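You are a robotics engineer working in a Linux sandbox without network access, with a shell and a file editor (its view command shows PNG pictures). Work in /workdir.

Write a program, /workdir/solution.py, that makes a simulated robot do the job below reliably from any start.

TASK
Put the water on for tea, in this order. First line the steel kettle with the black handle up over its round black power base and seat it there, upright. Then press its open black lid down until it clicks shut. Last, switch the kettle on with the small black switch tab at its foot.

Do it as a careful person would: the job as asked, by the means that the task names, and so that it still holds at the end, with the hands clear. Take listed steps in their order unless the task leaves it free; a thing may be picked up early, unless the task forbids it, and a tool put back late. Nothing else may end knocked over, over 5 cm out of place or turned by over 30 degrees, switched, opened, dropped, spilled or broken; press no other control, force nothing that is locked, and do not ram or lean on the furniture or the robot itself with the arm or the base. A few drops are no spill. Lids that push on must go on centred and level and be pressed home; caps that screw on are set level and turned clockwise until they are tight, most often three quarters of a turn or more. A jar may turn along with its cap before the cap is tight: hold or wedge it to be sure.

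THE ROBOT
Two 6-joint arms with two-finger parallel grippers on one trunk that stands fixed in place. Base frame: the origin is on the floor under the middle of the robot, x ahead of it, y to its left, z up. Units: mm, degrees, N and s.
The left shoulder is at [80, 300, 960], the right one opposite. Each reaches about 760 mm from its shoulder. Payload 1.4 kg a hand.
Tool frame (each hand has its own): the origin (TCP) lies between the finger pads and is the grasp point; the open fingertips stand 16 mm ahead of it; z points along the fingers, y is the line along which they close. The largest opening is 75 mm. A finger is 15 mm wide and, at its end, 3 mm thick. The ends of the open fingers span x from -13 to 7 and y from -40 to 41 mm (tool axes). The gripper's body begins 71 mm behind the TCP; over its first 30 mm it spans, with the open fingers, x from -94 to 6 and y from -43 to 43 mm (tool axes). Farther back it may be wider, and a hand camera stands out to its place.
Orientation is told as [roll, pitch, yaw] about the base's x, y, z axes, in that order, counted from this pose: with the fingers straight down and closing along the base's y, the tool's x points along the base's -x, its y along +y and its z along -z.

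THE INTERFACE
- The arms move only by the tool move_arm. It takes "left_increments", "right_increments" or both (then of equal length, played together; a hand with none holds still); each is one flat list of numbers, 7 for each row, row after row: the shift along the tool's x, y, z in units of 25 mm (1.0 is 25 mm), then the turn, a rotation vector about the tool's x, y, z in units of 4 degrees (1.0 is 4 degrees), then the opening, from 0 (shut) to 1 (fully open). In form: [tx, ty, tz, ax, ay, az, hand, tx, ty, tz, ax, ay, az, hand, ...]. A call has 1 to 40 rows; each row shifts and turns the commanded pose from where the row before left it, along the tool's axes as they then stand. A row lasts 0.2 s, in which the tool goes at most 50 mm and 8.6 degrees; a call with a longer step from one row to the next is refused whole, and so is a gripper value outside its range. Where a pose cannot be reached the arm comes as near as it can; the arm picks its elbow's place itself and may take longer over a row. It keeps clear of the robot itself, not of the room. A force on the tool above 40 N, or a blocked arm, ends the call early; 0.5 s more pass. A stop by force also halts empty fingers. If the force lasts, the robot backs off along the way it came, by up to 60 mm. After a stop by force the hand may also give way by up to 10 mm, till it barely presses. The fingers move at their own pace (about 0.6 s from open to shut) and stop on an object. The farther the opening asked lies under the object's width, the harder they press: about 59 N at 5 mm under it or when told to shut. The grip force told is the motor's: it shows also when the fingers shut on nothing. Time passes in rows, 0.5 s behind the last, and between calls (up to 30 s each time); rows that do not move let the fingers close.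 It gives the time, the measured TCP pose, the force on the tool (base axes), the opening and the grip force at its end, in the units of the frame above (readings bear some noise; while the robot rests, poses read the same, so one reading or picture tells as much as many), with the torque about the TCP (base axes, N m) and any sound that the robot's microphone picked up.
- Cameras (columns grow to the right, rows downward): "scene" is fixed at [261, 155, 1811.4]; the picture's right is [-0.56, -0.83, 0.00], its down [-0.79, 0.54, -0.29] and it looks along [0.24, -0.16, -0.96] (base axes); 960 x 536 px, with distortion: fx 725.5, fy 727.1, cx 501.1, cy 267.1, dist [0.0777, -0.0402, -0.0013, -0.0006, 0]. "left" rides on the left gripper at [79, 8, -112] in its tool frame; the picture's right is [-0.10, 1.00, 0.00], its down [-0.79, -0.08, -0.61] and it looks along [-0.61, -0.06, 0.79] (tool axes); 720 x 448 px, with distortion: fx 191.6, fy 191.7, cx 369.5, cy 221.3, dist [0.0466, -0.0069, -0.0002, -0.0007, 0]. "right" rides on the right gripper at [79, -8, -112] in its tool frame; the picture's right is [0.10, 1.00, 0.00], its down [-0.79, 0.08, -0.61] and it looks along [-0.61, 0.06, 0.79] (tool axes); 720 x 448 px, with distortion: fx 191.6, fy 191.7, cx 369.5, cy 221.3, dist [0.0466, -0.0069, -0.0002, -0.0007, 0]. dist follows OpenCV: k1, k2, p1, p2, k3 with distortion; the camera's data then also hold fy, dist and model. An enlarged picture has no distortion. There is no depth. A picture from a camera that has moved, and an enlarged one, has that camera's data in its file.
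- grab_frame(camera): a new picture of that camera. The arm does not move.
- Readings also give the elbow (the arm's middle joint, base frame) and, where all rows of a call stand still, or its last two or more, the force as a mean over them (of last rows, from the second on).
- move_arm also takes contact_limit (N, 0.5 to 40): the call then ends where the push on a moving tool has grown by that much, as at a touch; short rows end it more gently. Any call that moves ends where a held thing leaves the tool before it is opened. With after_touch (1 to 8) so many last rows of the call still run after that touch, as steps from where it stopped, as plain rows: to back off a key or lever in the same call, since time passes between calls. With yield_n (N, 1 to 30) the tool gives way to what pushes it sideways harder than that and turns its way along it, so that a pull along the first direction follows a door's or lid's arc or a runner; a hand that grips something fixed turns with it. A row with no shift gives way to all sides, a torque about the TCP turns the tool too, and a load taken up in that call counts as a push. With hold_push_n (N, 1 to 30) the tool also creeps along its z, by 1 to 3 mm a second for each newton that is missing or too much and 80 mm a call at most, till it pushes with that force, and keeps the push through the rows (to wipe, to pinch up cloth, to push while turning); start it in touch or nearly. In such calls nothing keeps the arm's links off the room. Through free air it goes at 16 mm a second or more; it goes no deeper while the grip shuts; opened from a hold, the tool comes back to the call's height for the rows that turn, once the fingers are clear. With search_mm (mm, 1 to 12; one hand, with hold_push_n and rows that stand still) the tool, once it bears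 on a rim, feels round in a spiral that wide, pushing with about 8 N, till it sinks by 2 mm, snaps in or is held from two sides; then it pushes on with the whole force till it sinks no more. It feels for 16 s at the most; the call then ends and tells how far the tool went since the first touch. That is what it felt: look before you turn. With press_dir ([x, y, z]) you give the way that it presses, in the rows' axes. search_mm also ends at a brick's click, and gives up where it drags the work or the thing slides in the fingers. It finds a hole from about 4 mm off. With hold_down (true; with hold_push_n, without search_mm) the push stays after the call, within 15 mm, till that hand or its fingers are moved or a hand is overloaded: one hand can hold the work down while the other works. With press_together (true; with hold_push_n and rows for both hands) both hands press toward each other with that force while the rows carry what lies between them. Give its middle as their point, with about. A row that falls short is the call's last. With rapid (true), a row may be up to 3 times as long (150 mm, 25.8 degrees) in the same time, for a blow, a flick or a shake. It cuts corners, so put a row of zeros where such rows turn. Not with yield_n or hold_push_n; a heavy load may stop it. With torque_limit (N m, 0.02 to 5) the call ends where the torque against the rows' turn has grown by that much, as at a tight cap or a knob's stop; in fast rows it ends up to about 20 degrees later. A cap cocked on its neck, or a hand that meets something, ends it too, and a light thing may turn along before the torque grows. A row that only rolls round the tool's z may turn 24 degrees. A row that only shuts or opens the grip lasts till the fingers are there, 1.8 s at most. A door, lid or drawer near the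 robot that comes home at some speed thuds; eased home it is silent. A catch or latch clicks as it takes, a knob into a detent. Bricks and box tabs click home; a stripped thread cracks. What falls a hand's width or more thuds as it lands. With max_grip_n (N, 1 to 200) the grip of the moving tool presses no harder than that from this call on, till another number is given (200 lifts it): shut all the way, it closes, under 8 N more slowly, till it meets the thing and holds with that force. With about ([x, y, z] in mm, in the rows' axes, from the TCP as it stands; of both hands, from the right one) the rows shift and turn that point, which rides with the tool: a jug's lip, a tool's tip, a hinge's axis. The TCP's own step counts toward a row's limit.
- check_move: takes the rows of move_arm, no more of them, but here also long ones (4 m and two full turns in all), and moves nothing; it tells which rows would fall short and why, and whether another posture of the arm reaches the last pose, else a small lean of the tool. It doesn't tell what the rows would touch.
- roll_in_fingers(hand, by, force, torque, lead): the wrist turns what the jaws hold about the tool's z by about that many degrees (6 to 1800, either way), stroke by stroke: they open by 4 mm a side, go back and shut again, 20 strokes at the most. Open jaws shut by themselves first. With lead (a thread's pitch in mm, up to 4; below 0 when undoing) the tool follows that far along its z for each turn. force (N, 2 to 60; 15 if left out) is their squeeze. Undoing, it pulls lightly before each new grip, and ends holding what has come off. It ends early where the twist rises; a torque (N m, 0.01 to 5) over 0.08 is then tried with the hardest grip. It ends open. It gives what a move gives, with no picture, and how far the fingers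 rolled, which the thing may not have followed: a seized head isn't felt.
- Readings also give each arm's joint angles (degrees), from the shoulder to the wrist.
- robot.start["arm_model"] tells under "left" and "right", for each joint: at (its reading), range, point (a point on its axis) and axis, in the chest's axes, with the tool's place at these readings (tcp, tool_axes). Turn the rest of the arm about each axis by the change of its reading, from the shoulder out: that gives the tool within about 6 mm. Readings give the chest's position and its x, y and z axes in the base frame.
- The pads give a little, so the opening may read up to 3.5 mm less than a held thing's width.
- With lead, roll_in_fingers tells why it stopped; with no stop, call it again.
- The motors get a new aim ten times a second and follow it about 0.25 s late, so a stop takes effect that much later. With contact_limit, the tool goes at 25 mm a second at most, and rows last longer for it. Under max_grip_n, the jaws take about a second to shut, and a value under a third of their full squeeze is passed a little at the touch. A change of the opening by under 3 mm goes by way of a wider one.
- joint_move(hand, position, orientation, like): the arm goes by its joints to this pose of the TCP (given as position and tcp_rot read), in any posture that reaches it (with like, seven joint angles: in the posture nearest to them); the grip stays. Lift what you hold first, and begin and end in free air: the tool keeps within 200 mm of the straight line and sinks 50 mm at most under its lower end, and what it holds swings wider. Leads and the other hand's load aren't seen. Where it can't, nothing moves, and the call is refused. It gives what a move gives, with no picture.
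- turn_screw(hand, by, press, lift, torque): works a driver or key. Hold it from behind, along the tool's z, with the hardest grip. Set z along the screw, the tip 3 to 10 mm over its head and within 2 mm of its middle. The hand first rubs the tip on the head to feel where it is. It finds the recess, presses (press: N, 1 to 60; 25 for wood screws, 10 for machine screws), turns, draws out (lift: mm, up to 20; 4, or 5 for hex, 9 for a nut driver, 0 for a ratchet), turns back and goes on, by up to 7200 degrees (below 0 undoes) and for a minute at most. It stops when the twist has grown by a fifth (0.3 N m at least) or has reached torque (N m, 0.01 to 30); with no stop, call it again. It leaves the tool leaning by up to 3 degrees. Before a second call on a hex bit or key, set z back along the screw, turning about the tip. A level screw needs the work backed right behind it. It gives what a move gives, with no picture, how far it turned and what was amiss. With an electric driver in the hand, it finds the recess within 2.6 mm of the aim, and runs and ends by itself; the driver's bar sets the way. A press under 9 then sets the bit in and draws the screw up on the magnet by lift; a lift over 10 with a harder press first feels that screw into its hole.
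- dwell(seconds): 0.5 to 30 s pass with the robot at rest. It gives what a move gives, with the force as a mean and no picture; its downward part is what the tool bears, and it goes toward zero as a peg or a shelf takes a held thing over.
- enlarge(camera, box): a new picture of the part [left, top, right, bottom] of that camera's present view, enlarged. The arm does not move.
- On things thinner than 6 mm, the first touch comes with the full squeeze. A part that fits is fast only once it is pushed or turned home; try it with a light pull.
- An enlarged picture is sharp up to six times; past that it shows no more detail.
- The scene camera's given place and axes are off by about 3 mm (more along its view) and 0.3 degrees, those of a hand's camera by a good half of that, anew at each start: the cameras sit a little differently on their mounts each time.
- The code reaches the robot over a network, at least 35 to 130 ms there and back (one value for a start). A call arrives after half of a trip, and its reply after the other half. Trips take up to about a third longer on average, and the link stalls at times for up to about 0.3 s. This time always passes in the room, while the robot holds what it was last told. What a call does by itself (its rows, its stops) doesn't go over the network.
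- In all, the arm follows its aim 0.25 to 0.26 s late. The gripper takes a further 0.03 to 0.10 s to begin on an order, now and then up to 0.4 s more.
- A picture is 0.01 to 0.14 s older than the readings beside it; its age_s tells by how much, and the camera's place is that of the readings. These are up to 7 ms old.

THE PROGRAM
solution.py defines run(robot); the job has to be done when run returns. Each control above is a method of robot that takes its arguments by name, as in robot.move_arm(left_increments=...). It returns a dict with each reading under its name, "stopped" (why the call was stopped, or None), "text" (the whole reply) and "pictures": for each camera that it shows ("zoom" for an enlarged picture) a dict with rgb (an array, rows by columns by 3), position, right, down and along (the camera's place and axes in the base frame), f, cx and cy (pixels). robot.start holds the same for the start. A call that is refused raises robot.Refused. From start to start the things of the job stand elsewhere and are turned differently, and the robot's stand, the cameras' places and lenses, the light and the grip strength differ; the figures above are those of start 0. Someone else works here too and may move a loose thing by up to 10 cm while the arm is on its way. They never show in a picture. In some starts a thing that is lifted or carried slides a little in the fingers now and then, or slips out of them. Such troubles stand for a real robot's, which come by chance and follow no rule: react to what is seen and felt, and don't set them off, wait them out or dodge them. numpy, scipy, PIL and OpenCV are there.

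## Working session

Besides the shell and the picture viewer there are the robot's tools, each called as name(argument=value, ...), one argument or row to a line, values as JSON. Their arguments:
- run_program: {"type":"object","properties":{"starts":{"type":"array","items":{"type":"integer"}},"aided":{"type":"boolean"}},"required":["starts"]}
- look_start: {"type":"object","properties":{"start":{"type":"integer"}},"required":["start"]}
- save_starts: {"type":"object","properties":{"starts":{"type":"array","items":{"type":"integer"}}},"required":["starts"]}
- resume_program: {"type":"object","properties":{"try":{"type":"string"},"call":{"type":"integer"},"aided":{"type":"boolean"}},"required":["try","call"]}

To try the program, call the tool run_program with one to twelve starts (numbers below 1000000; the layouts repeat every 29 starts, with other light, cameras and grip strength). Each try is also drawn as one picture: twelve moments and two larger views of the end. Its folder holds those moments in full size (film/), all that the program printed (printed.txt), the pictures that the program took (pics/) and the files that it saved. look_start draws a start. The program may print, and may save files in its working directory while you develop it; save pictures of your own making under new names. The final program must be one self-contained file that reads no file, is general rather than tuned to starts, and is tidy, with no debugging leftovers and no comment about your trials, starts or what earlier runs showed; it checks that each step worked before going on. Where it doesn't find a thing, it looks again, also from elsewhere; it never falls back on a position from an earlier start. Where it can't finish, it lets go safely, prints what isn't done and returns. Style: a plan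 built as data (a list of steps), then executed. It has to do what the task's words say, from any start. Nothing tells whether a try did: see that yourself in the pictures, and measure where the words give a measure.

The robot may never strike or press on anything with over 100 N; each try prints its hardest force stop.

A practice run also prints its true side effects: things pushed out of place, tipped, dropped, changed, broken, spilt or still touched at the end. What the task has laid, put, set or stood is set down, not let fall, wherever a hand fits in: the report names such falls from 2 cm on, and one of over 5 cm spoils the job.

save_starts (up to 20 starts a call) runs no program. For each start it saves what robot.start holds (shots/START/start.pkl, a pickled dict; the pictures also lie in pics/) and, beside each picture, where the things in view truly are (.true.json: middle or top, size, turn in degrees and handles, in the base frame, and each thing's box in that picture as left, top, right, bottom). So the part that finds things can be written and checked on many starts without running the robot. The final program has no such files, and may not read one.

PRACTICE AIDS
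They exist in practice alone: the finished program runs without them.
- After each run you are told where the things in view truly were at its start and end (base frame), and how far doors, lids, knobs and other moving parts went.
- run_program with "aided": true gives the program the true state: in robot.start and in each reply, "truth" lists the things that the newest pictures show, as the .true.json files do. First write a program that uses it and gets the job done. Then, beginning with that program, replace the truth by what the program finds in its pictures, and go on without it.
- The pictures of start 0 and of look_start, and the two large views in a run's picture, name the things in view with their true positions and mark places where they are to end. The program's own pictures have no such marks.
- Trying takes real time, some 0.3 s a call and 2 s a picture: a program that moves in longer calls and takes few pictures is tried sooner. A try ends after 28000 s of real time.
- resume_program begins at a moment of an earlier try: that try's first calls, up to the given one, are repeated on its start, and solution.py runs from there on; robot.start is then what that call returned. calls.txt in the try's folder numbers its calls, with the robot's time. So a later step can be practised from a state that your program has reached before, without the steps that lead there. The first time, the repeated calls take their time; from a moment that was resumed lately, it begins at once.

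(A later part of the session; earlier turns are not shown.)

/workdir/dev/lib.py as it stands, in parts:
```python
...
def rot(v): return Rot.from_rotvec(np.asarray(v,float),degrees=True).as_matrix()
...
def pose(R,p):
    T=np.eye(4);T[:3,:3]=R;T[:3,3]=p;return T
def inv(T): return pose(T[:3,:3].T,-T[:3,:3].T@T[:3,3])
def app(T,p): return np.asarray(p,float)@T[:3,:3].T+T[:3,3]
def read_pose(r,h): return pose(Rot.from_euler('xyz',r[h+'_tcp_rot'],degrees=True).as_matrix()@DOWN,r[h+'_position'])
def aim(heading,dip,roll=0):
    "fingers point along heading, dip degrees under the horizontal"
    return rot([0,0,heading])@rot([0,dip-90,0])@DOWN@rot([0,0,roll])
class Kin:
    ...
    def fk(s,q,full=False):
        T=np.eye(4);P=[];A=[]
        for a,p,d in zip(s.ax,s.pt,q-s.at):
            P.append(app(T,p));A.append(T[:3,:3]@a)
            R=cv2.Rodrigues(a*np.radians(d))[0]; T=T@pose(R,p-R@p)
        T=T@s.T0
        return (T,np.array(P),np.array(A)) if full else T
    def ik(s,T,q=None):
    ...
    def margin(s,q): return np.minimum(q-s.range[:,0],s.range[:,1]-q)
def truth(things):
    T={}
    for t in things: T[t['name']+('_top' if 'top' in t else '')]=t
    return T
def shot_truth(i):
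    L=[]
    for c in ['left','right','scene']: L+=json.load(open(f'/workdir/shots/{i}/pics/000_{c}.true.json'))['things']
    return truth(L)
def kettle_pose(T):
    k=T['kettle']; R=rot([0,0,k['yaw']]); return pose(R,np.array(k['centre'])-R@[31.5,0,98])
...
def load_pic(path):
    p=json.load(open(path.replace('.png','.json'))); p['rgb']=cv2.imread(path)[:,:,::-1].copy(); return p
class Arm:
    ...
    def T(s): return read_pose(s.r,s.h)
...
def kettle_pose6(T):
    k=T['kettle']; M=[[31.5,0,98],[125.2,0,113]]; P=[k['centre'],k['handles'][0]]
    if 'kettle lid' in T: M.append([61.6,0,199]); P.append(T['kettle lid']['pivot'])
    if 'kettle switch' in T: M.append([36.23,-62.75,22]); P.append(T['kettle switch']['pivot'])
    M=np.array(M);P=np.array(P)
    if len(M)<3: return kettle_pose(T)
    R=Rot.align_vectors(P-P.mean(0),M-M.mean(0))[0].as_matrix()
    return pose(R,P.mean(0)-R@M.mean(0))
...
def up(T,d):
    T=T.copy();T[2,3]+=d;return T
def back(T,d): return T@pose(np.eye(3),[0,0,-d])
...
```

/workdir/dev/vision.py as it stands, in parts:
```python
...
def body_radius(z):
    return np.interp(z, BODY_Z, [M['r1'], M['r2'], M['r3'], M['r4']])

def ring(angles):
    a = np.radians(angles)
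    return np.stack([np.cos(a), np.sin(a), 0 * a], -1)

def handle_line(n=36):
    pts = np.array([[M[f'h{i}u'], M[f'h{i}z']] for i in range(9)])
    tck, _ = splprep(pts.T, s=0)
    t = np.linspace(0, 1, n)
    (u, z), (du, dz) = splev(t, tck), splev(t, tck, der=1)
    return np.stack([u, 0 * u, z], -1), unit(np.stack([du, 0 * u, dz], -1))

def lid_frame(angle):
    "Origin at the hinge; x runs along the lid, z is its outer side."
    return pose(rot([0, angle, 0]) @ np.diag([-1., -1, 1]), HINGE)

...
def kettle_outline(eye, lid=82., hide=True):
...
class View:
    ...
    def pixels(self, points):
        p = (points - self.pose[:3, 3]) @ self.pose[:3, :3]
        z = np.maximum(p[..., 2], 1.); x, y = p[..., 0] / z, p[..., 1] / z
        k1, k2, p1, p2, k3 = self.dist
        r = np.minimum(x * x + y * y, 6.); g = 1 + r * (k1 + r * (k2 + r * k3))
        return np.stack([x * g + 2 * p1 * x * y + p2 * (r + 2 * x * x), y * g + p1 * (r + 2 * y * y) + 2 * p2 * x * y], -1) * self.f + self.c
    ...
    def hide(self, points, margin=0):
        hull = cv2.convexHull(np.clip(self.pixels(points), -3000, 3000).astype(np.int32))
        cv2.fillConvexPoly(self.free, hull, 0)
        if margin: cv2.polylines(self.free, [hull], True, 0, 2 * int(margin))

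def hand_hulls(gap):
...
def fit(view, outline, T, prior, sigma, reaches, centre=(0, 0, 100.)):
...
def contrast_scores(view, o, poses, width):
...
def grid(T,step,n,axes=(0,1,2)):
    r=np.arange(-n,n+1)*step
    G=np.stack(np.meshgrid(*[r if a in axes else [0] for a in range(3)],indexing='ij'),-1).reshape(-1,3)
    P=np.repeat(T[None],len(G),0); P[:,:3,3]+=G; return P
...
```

View /workdir/view/a.png

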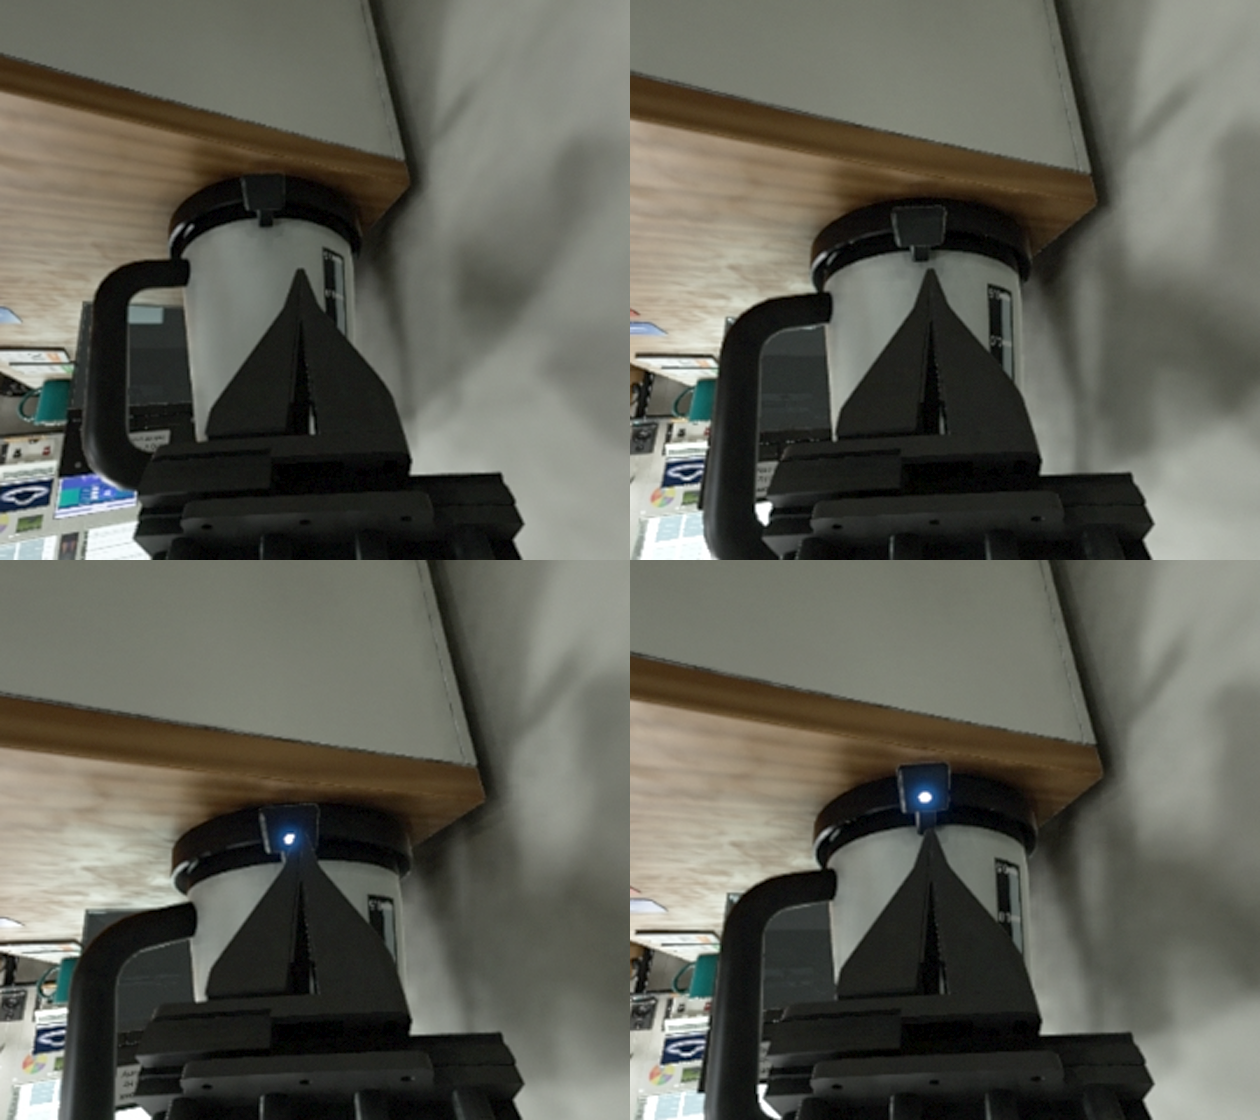

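```bash
cd /workdir; cat > dev/reach2.py <<'E'
import sys; sys.path.insert(0,'/workdir/dev')
from lib import *
for i in range(20):
    st=pickle.load(open(f'shots/{i}/start.pkl','rb')); kin=Kin(st,'left'); T=shot_truth(i); K=kettle_pose(T); yaw=T['kettle']['yaw']%360
    b=T['kettle base']['centre']
    out=[]
    for side,th in ((1,45),(1,55),(-1,55)):
        g=pose(aim(180-side*th,0,-90*side),[91,0,180]); m=[]
        for d in (0,90):
            q0=np.array([30,40,90,-45,90,80*side]); q,e=kin.ik(K@back(g,d),q0.astype(float)); m.append((kin.margin(q).min() if e<1 else -e,q))
        out.append(f"{m[0][0]:5.0f}/{m[1][0]:5.0f} J5 {m[0][1][4]:4.0f}")
    print(i,K[:2,3].round(),round(yaw),b[:2],' | '.join(out))
print(kin.range,kin.pt,kin.ax.round(2),kin.at)
E
python3 dev/reach2.py
```

```text
0 [544. -21.] 225 [627.0, 175.0]    19/   12 J5  143 |    17/    6 J5  130 |  -239/ -258 J5  178
1 [516. -64.] 225 [718.0, 118.0]    23/   16 J5  150 |    19/   11 J5  136 |  -255/ -275 J5  178
2 [547. -68.] 184 [709.0, 127.0]    12/  -13 J5   87 |    14/    1 J5   73 |  -117/ -136 J5  178
3 [577.  93.] 211 [733.0, 267.0]     5/  -54 J5  107 |     5/  -56 J5   92 |  -279/ -183 J5  154
4 [517. -28.] 193 [706.0, 142.0]     5/  -58 J5  100 |     6/  -50 J5   85 |  -258/ -173 J5  157
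5 [610.  37.] 222 [720.0, 215.0]    18/    7 J5  127 |    17/    4 J5  113 |  -200/ -224 J5  178
6 [531. -35.] 225 [727.0, 113.0]    20/   13 J5  146 |    17/    7 J5  132 |  -246/ -264 J5  178
7 [ 536. -113.] 141 [704.0, 52.0]    27/   17 J5   29 |    17/    6 J5   19 |    12/    2 J5  166
8 [577. -54.] 225 [723.0, 160.0]    27/   19 J5  143 |    24/   14 J5  129 |  -239/ -270 J5  178
9 [559.  29.] 229 [680.0, 243.0]    17/    9 J5  143 |    14/    4 J5  129 |  -239/ -254 J5  178
10 [572. -18.] 178 [747.0, 161.0]    12/   -7 J5   69 |    15/    4 J5   55 |   -62/  -96 J5  178
11 [515. -62.] 225 [629.0, 137.0]    22/   16 J5  150 |    19/   10 J5  136 |  -255/ -275 J5  178
12 [533.  64.] 213 [726.0, 223.0]     3/  -58 J5  118 |     2/  -79 J5  103 |  -302/ -210 J5  146
13 [569. -46.] 225 [682.0, 150.0]    25/   17 J5  143 |    22/   12 J5  130 |  -239/ -266 J5  178
14 [531. -79.] 225 [672.0, 139.0]    26/   19 J5  149 |    23/   14 J5  136 |  -254/ -280 J5  178
15 [538.   0.] 131 [683.0, 240.0]     2/ -143 J5    4 |   -73/ -109 J5    2 |    13/    7 J5  145
16 [575. -38.] 201 [725.0, 182.0]    15/    1 J5  108 |    15/    1 J5   93 |  -154/ -177 J5  178
17 [568. -45.] 225 [690.0, 211.0]    25/   17 J5  143 |    22/   12 J5  129 |  -239/ -266 J5  178
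18 [539. -78.] 130 [701.0, 134.0]    10/   -2 J5   12 |     0/  -42 J5    2 |    23/   17 J5  150
19 [511. -57.] 149 [660.0, 155.0]    15/    8 J5   34 |    20/    9 J5   23 |     4/ -118 J5  174
[[-148.  173.]
 [ -88.  118.]
 [   2.  175.]
 [ -88.   88.]
 [   2.  178.]
 [-118.  118.]] [[  59.9  300.1  919.3]
 [  79.9  299.9  960.2]
 [ 198.8  299.  1195.9]
 [ 441.   297.  1125.4]
 [ 481.1  296.7 1051.7]
 [ 442.   297.2 1016.1]] [[ 0.  0. -1.]
 [ 0.  1.  0.]
 [ 0.  1.  0.]
 [ 0.  1.  0.]
 [ 1. -0.  0.]
 [-0. -0.  1.]] [ 0.5 26.8 93.2 59.5 90.4 -0.2]
```

```bash
cd /workdir; cat > dev/reach3.py <<'E'
import sys; sys.path.insert(0,'/workdir/dev')
from lib import *
import lib
KP=np.array([80,80,80,10,10,10.])
def gT(th,ph,u=92): return pose(rot([-ph,0,0])@aim(180-th,0,-90),[u,0,180])
def gV(psi,de,depth=28): return pose(rot([0,-4,0])@aim(90+psi,de,0),[122,0,140])@pose(np.eye(3),[0,0,depth])
def margin(kin,T,com=None,q0=None):
    best=-99
    for q0 in ([30,40,90,-45,90,0],[30,40,90,30,60,60]):
        q,e=kin.ik(T,np.array(q0,float))
        if e>1: continue
        m=kin.margin(q).min()
        if com is not None:
            F,P,A=kin.fk(q,True); tau=np.cross(A,app(F,com)-P)@[0,0,-13.]/1000
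            m=min(m,kin.margin(q-np.degrees(tau/KP)).min())
        return m
    return best
if __name__=='__main__':
  G={f'T{th}/{ph}':gT(th,ph) for th,ph in ((55,0),(45,10),(45,20),(45,30))}; G.update({f'V{p}/{d}':gV(p,d) for p,d in ((0,15),(0,30),(20,30),(20,45))})
  print(' '*14+''.join(f'{k:>13}' for k in G))
  for i in range(20):
    st=pickle.load(open(f'shots/{i}/start.pkl','rb')); kin=Kin(st,'left'); T=shot_truth(i); K=kettle_pose(T); yaw=T['kettle']['yaw']%360
    b=T['kettle base']['centre']; out=''
    for k,g in G.items():
        com=app(inv(g),[5,0,80])
        B=pose(rot([0,0,215]),[b[0],b[1],777])
        out+=f' |{margin(kin,K@back(g,80)):3.0f} {margin(kin,K@g,com):3.0f} {margin(kin,up(B,25)@g,com):3.0f}'
    print(f'{i:2d} {K[0,3]:.0f} {K[1,3]:4.0f} {yaw:.0f}'+out)
E
python3 dev/reach3.py; cat dev/geo.py | head -60
```

```text
                      T55/0       T45/10       T45/20       T45/30        V0/15        V0/30       V20/30       V20/45
 0 544  -21 225 |  8   0  -4 | 21  24  11 | 16  23  27 | 12  21  43 | 42  33  40 | 64  63  52 | 67  64  64 | 63  65  68
 1 516  -64 225 | 11   4  10 | 17  23  23 |  8  19  38 |  3  15  44 | 44  36  50 | 68  66  54 | 61  58  63 | 59  57  26
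 2 547  -68 184 |  2  -8   9 | 19   4  21 | 33  19  36 | 40  34  45 | 30  38  50 | 40  46  54 | 60  61  68 | 64  69  38
 3 577   93 211 |-99 -16  10 | 16  -0  20 | 25  17  35 | 33  35  49 | 39  27  34 | 53  58  42 | 47  54  61 | 68  76  42
 4 517  -28 193 |-99 -16   7 | 15  -1  20 | 24  16  35 | 32  33  45 | 40  29  48 | 48  54  53 | 48  54  71 | 69  76  44
 5 610   37 222 |  5  -3   8 | 28  16  19 | 28  31  34 | 28  33  49 | 45  33  40 | 68  64  47 | 68  66  66 | 66  64  47
 6 531  -35 225 |  8   1  12 | 20  25  24 | 13  22  39 |  8  19  44 | 42  34  51 | 64  64  48 | 65  62  58 | 62  64 -99
 7 536 -113 141 |  8  17  12 | 20  25  26 | 25  27  37 | 32  32  41 |-99 -99  53 |-99 -99  49 | 14  23  56 |  6  26 -99
 8 577  -54 225 | 15   8   9 | 22  26  21 | 17  24  36 | 14  22  46 | 47  41  46 | 78  69  51 | 67  64  67 | 56  38  35
 9 559   29 229 |  5  -3   2 | 21  22  14 | 16  24  29 | 12  22  44 | 41  31  37 | 60  61  45 | 65  64  64 | 65  69  61
10 572  -18 178 |  5  -5  13 | 20   5  24 | 33  20  39 | 39  35  47 | 18  22  45 | 31  33  42 | 47  52  56 | 56  60 -99
11 515  -62 225 | 11   4  -2 | 17  23  13 |  8  19  29 |  3  15  43 | 44  36  40 | 67  66  56 | 62  58  66 | 60  59  67
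12 533   64 213 |-99 -19   9 | 17   0  20 | 24  19  34 | 32  37  49 | 31  22  39 | 46  54  46 | 43  53  65 | 64  71  44
13 569  -46 225 | 13   6   4 | 22  26  17 | 17  24  32 | 13  22  45 | 46  39  47 | 74  69  53 | 67  64  71 | 58  46  58
14 531  -79 225 | 15   8   3 | 18  23  16 | 10  19  32 |  5  16  44 | 46  39  46 | 74  70  54 | 62  59  70 | 56  45  60
15 538    0 131 |-99 -99   2 |-99  -7  14 |  9  -1  29 | 19   7  45 |-99 -99  37 |-99 -99  45 |-99 -99  64 |-99   4  60
16 575  -38 201 |  2  -7   9 | 22   8  21 | 36  24  35 | 40  40  47 | 49  34  43 | 55  59  50 | 62  61  68 | 67  71  39
17 568  -45 225 | 13   6   4 | 22  26  16 | 17  24  31 | 13  22  46 | 46  38  41 | 74  69  48 | 67  64  67 | 58  47  59
18 539  -78 130 |-99   0   7 |  6   4  20 | 13   7  35 | 21  14  45 |-99 -99  49 |-99 -99  54 |-99 -99  72 |-99   1  45
19 511  -57 149 | 11   6   1 | 23  19  14 | 28  33  30 | 35  38  45 |-99  -2  44 |-99  14  53 | 30  26  68 | 27  43  63
import json, numpy as np, pickle, sys, os
rows=[]
for i in range(20):
    T={}
    for c in ['left','right','scene']:
        for t in json.load(open(f'shots/{i}/pics/000_{c}.true.json'))['things']:
            T[t['name']+('_top' if 'top' in t else '')]=t
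    k=T['kettle'];l=T['kettle lid'];s=T['kettle switch']
    a=np.radians(k['yaw']); R=np.array([[np.cos(a),-np.sin(a),0],[np.sin(a),np.cos(a),0],[0,0,1]])
    o=np.array(k['centre']); o[2]=760
    f=lambda p:R.T@(np.array(p)-o)
    rows.append(np.r_[f(k['handles'][0]),f(l['centre']),f(l['handles'][0]),f(l['pivot']),f(s['centre']),f(s['handles'][0]),f(s['pivot']),R.T@s['axis']])
    p=pickle.load(open(f'shots/{i}/start.pkl','rb'))['pictures']
    print(i,[ (round(p[c]['f']),p[c]['rgb'].shape[:2]) for c in p], np.round(p['scene']['along'],2), np.round(p['right']['position'],0))
    sh=T.get('card shredder')
    if sh: print(sh)
rows=np.array(rows)
for n,m,s in zip(['handle','lidc','lidknob','lidpiv','swc','swh','swpiv','swaxis'],rows.mean(0).reshape(-1,3),rows.std(0).reshape(-1,3)): print(n,m.round(2),s.round(2))
```

```bash
cd /workdir; cat > dev/b1.py <<'E'
import sys; sys.path.insert(0,'/workdir/dev')
from lib import *
from vision import *
import glob
def show(path,Kw,Bw,T,gap,g,lid,box,scale):
    v=View(load_pic(path))
    for h in hand_hulls(gap): v.hide(app(T,h),3)
    ol=lambda e:kettle_outline(e,lid); K=T@inv(g)
    P=grid(K,5,3); s=contrast_scores(v,ol(app(inv(K),v.pose[:3,3])),P,4)
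    K,i=fit(v,ol,P[s.argmax()],K,[20,20,20,4,4,4],[10,8,6,4,3,3]); print(i['share'],(inv(K)@T)[:3,3])
    B=K@inv(Kw)@Bw
    im=cv2.resize((255*(v.rgb[:,:,::-1]/255.)**.5).astype(np.uint8),None,fx=scale,fy=scale,interpolation=cv2.INTER_CUBIC)
    for r,z,c in ((90,0,(0,0,255)),(90,23,(0,255,0)),(85,23,(255,255,0)),(80,17,(255,0,255))):
        for q in v.pixels(app(B,ring(np.arange(0,360,6.))*r+[0,0,z])):
            cv2.circle(im,tuple(np.rint((q+.5)*scale-.5).astype(int)),2,c,-1)
    return im[box[1]*scale:box[3]*scale,box[0]*scale:box[2]*scale]
L=pickle.load(open('runs/015_start1/log.pkl','rb')); r=L['log'][-1][1]
g=pose(aim(125,0,-90),[91,0,180]); Bw=pose(np.eye(3),[718,118,760])
a=show('runs/015_start1/pics/048_left.png',kettle_pose6(truth(r['truth'])),Bw,read_pose(r,'left'),25,g,82,(480,90,720,400),3)
L=pickle.load(open('runs/018_start1/log.pkl','rb')); r=L['log'][-1][1]
p=sorted(glob.glob('runs/018_start1/pics/*left.png'))[-1]
T=read_pose(r,'left')
b=show(p,kettle_pose6(truth(r['truth'])),Bw,T,0,inv(L['K'])@T,0,(280,110,460,230),5)
out=np.zeros((930,720+900,3),np.uint8); out[:,:720]=a; out[:600,720:]=b
cv2.imwrite('view/a.png',out)
E
python3 dev/b1.py
```

```text
0.6732673267326733 [ 86.7   1.2 179.9]
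0.7128712871287128 [  70.3 -111.8   58.9]
```

View /workdir/view/a.png

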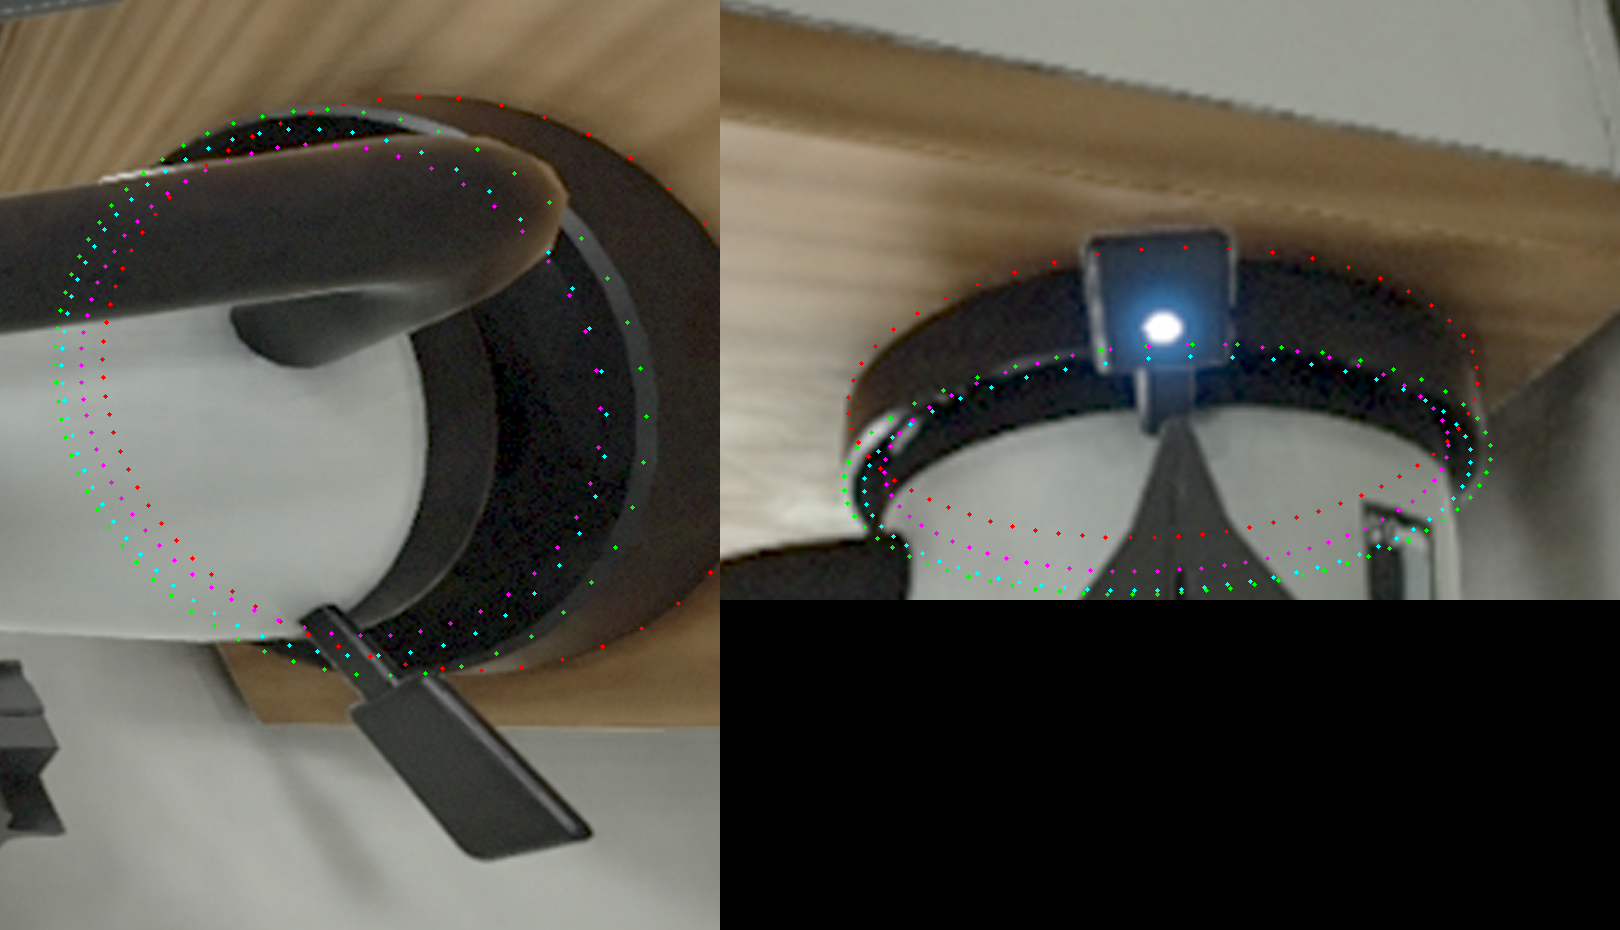

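```bash
cd /workdir; cat > dev/clear.py <<'E'
import sys; sys.path.insert(0,'/workdir/dev')
from lib import *
from vision import *
from scipy.spatial import Delaunay
def cloud(V,step=2.5):
    V=np.array(V,float); lo,hi=V.min(0),V.max(0)
    G=np.stack(np.meshgrid(*[np.arange(a,b+step,step) for a,b in zip(lo,hi)],indexing='ij'),-1).reshape(-1,3)
    return np.vstack([V,G[Delaunay(V).find_simplex(G)>=0]])
F=cloud([(2,0,16),(-8,0,16),(2,3,16),(-8,3,16),(-21,0,0),(-21,5,0),(3,8,0),(-55,0,-30),(-55,12,-30),(5,18,-30),(6,0,-52),(6,24,-45),(-90,0,-45),(-90,20,-45),(-90,0,-52)])
PALM=cloud([(x,y,z) for x in(6,-94) for y in(-50,50) for z in(-55,-72)],6)
H=handle_line(120)[0]; L=lid_frame(82)
def dists(P):
    body=np.maximum(np.hypot(P[:,0],P[:,1])-body_radius(P[:,2]),P[:,2]-204)
    near=P[(abs(P[:,1])<45)]
    hd=np.linalg.norm(near[:,None]-H[None],axis=-1).min(1)-12 if len(near) else np.array([40.])
    l=app(inv(L),P); r=np.hypot(l[:,0]-62,l[:,1])
    lid=np.hypot(np.maximum(r-59,0),np.maximum(abs(l[:,2]-2)-4,0))
    knob=np.hypot(np.maximum(np.hypot(l[:,0]-77,l[:,1])-11,0),np.maximum(abs(l[:,2]-14)-14,0))
    return body.min(),hd.min(),min(lid.min(),knob.min())
def check(g,gap):
    out=[]
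    for d in (0,10,25,50):
        P=np.vstack([F+[0,gap/2,0],F*[1,-1,1]-[0,gap/2,0],PALM]); out.append(dists(app(back(g,d),P)))
    P=np.vstack([F+[0,12.5,0],F*[1,-1,1]-[0,12.5,0]]); b,_,l=dists(app(g,P))
    o=np.min(out,0); return np.array([min(o[0],b),o[1],min(o[2],l)])
def gT(th,ph,u,depth): return pose(rot([-ph,0,0])@aim(180-th,0,-90),[u,0,180])@pose(np.eye(3),[0,0,depth])
if __name__=='__main__':
  print('ref',check(gT(55,0,91,0),60))
  for ph in (0,15,30):
    for th in (35,40,45,50):
        print(ph,th,*[f'u{u}/d{d} {check(gT(th,ph,u,d),56)}' for u,d in ((93,0),(98,0),(98,6),(103,8))])
  for de in (15,30):
    print('V',de,[check(pose(rot([0,-4,0])@aim(90,de,0),[122,0,140])@pose(np.eye(3),[0,0,28]),g) for g in (50,60,70)])
E
python3 dev/clear.py
```

```text
ref [ 2.5 10.6  0. ]
0 35 u93/d0 [9.4 1.4 8.8] u98/d0 [14.4 -1.  13.8] u98/d6 [ 9.7 -1.9  8.9] u103/d8 [13.1 -3.8 12.2]
0 40 u93/d0 [9.6 3.8 7.9] u98/d0 [14.5  0.6 12.9] u98/d6 [9.8 0.2 8.1] u103/d8 [13.3 -2.6 11.4]
0 45 u93/d0 [8.7 5.5 4.7] u98/d0 [13.6  2.1  9.7] u98/d6 [8.7 2.1 5. ] u103/d8 [12.  -1.4  8.4]
0 50 u93/d0 [7.1 7.2 1.2] u98/d0 [12.   3.4  6. ] u98/d6 [7.  3.4 1.7] u103/d8 [10.1 -0.4  4. ]
15 35 u93/d0 [9.6 7.  8.6] u98/d0 [14.6  4.3 13.5] u98/d6 [9.4 4.3 8.6] u103/d8 [12.7  1.6 11.9]
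15 40 u93/d0 [9.7 8.4 7.5] u98/d0 [14.7  5.5 12.5] u98/d6 [9.9 5.5 7.7] u103/d8 [13.4  2.5 11.1]
15 45 u93/d0 [10.   9.7  3.5] u98/d0 [15.   6.5  8.4] u98/d6 [10.2  6.5  3.4] u103/d8 [13.6  3.2  6.6]
15 50 u93/d0 [ 9.5 10.9  0. ] u98/d0 [14.3  7.3  2.5] u98/d6 [9.3 7.4 0. ] u103/d8 [12.6  3.8  0.4]
30 35 u93/d0 [10.8 11.2  8.6] u98/d0 [15.7  8.9 13.6] u98/d6 [10.2  8.9  9.1] u103/d8 [13.4  6.6 12.3]
30 40 u93/d0 [10.8 12.2  7.3] u98/d0 [15.7  9.7 12.3] u98/d6 [10.5  9.7  7.5] u103/d8 [13.8  7.1 10.9]
30 45 u93/d0 [10.9 13.1  1.9] u98/d0 [15.4 10.3  6.9] u98/d6 [11.1 10.3  2.1] u103/d8 [14.2  7.5  5.4]
30 50 u93/d0 [ 8.5 13.9  0. ] u98/d0 [13.1 10.8  0. ] u98/d6 [ 8.7 10.8  0. ] u103/d8 [11.5  7.7  0. ]
V 15 [array([  8. , -11.1,   2.5]), array([  3.1, -11.1,   0.4]), array([ -1.7, -11.1,   0. ])]
V 30 [array([  8.1, -11.7,   2.3]), array([  3.2, -11.7,   0.4]), array([ -1.7, -11.7,   0. ])]
```

```bash
cd /workdir; cat > dev/fr.py <<'E'
import sys; sys.path.insert(0,'/workdir/dev')
from lib import *
st=pickle.load(open('shots/1/start.pkl','rb')); kin=Kin(st,'left')
rows=[]
for run,skip in (('016',7),('017',0),('018',0)):
    L=pickle.load(open(f'runs/{run}_start1/log.pkl','rb'))['log'][skip:]; prev=None
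    for C,r in L:
        q=np.array(r['left_joint angles'])[kin.k]; qm,_=kin.ik(read_pose(r,'left'),q); qc,_=kin.ik(C,q)
        if prev is not None: rows.append(np.r_[qm-prev,qc-qm])
        prev=qm
R=np.array(rows)
for j in range(6):
    print('J',j+1,'+',np.sort(R[R[:,j]>.4,6+j]),'\n    -',np.sort(R[R[:,j]<-.4,6+j]))
E
python3 dev/fr.py; python3 - <<'E'
import pickle
st=pickle.load(open('/workdir/shots/1/start.pkl','rb')); print([k for k in st]); print(st['arm_model']['left'].keys())
E
```

```text
J 1 + [-0.1  0.1  0.2  0.2  0.3] 
    - [-0.3 -0.3 -0.3 -0.2 -0.2 -0.2 -0.1 -0.1]
J 2 + [-0.5  0.2  0.4  0.5  0.6  0.6  0.7  0.7  0.8  0.8  0.8  0.9  1.   1.3  1.4] 
    - [-1.2 -0.7 -0.2  0.7]
J 3 + [-0.3 -0.1  0.   0.2  0.4  0.4  0.4  0.9] 
    - [-1.5 -1.1 -0.9 -0.6 -0.5 -0.4 -0.3 -0.2 -0.1 -0.1 -0.   0.1  0.3  0.4]
J 4 + [-0.4 -0.4 -0.3 -0.1 -0.   0.   0.4  0.8  1.   1.3] 
    - [-1.1 -0.8 -0.7 -0.4 -0.4 -0.4 -0.4 -0.3  0.2  0.3  0.9  1.4]
J 5 + [0.2 0.3 0.4 0.4 0.5] 
    - [-0.5 -0.4 -0.4 -0.4 -0.4 -0.4 -0.3 -0.3 -0.3 -0.1]
J 6 + [0.2 0.4 0.4] 
    - [-0.5 -0.5 -0.4 -0.3 -0.2 -0.2 -0.2 -0.2 -0.2 -0.2]
['stopped', 'text', 'time_s', 'left_position', 'left_tcp_rot', 'left_force', 'left_ft_torque', 'left_finger_gap', 'left_gripper_force', 'left_joint angles', 'left_elbow', 'right_position', 'right_tcp_rot', 'right_force', 'right_ft_torque', 'right_finger_gap', 'right_gripper_force', 'right_joint angles', 'right_elbow', 'chest position', 'chest axes', 'pictures', 'arm_model']
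dict_keys(['at', 'range', 'point', 'axis', 'slides', 'tcp', 'tool_axes'])
```

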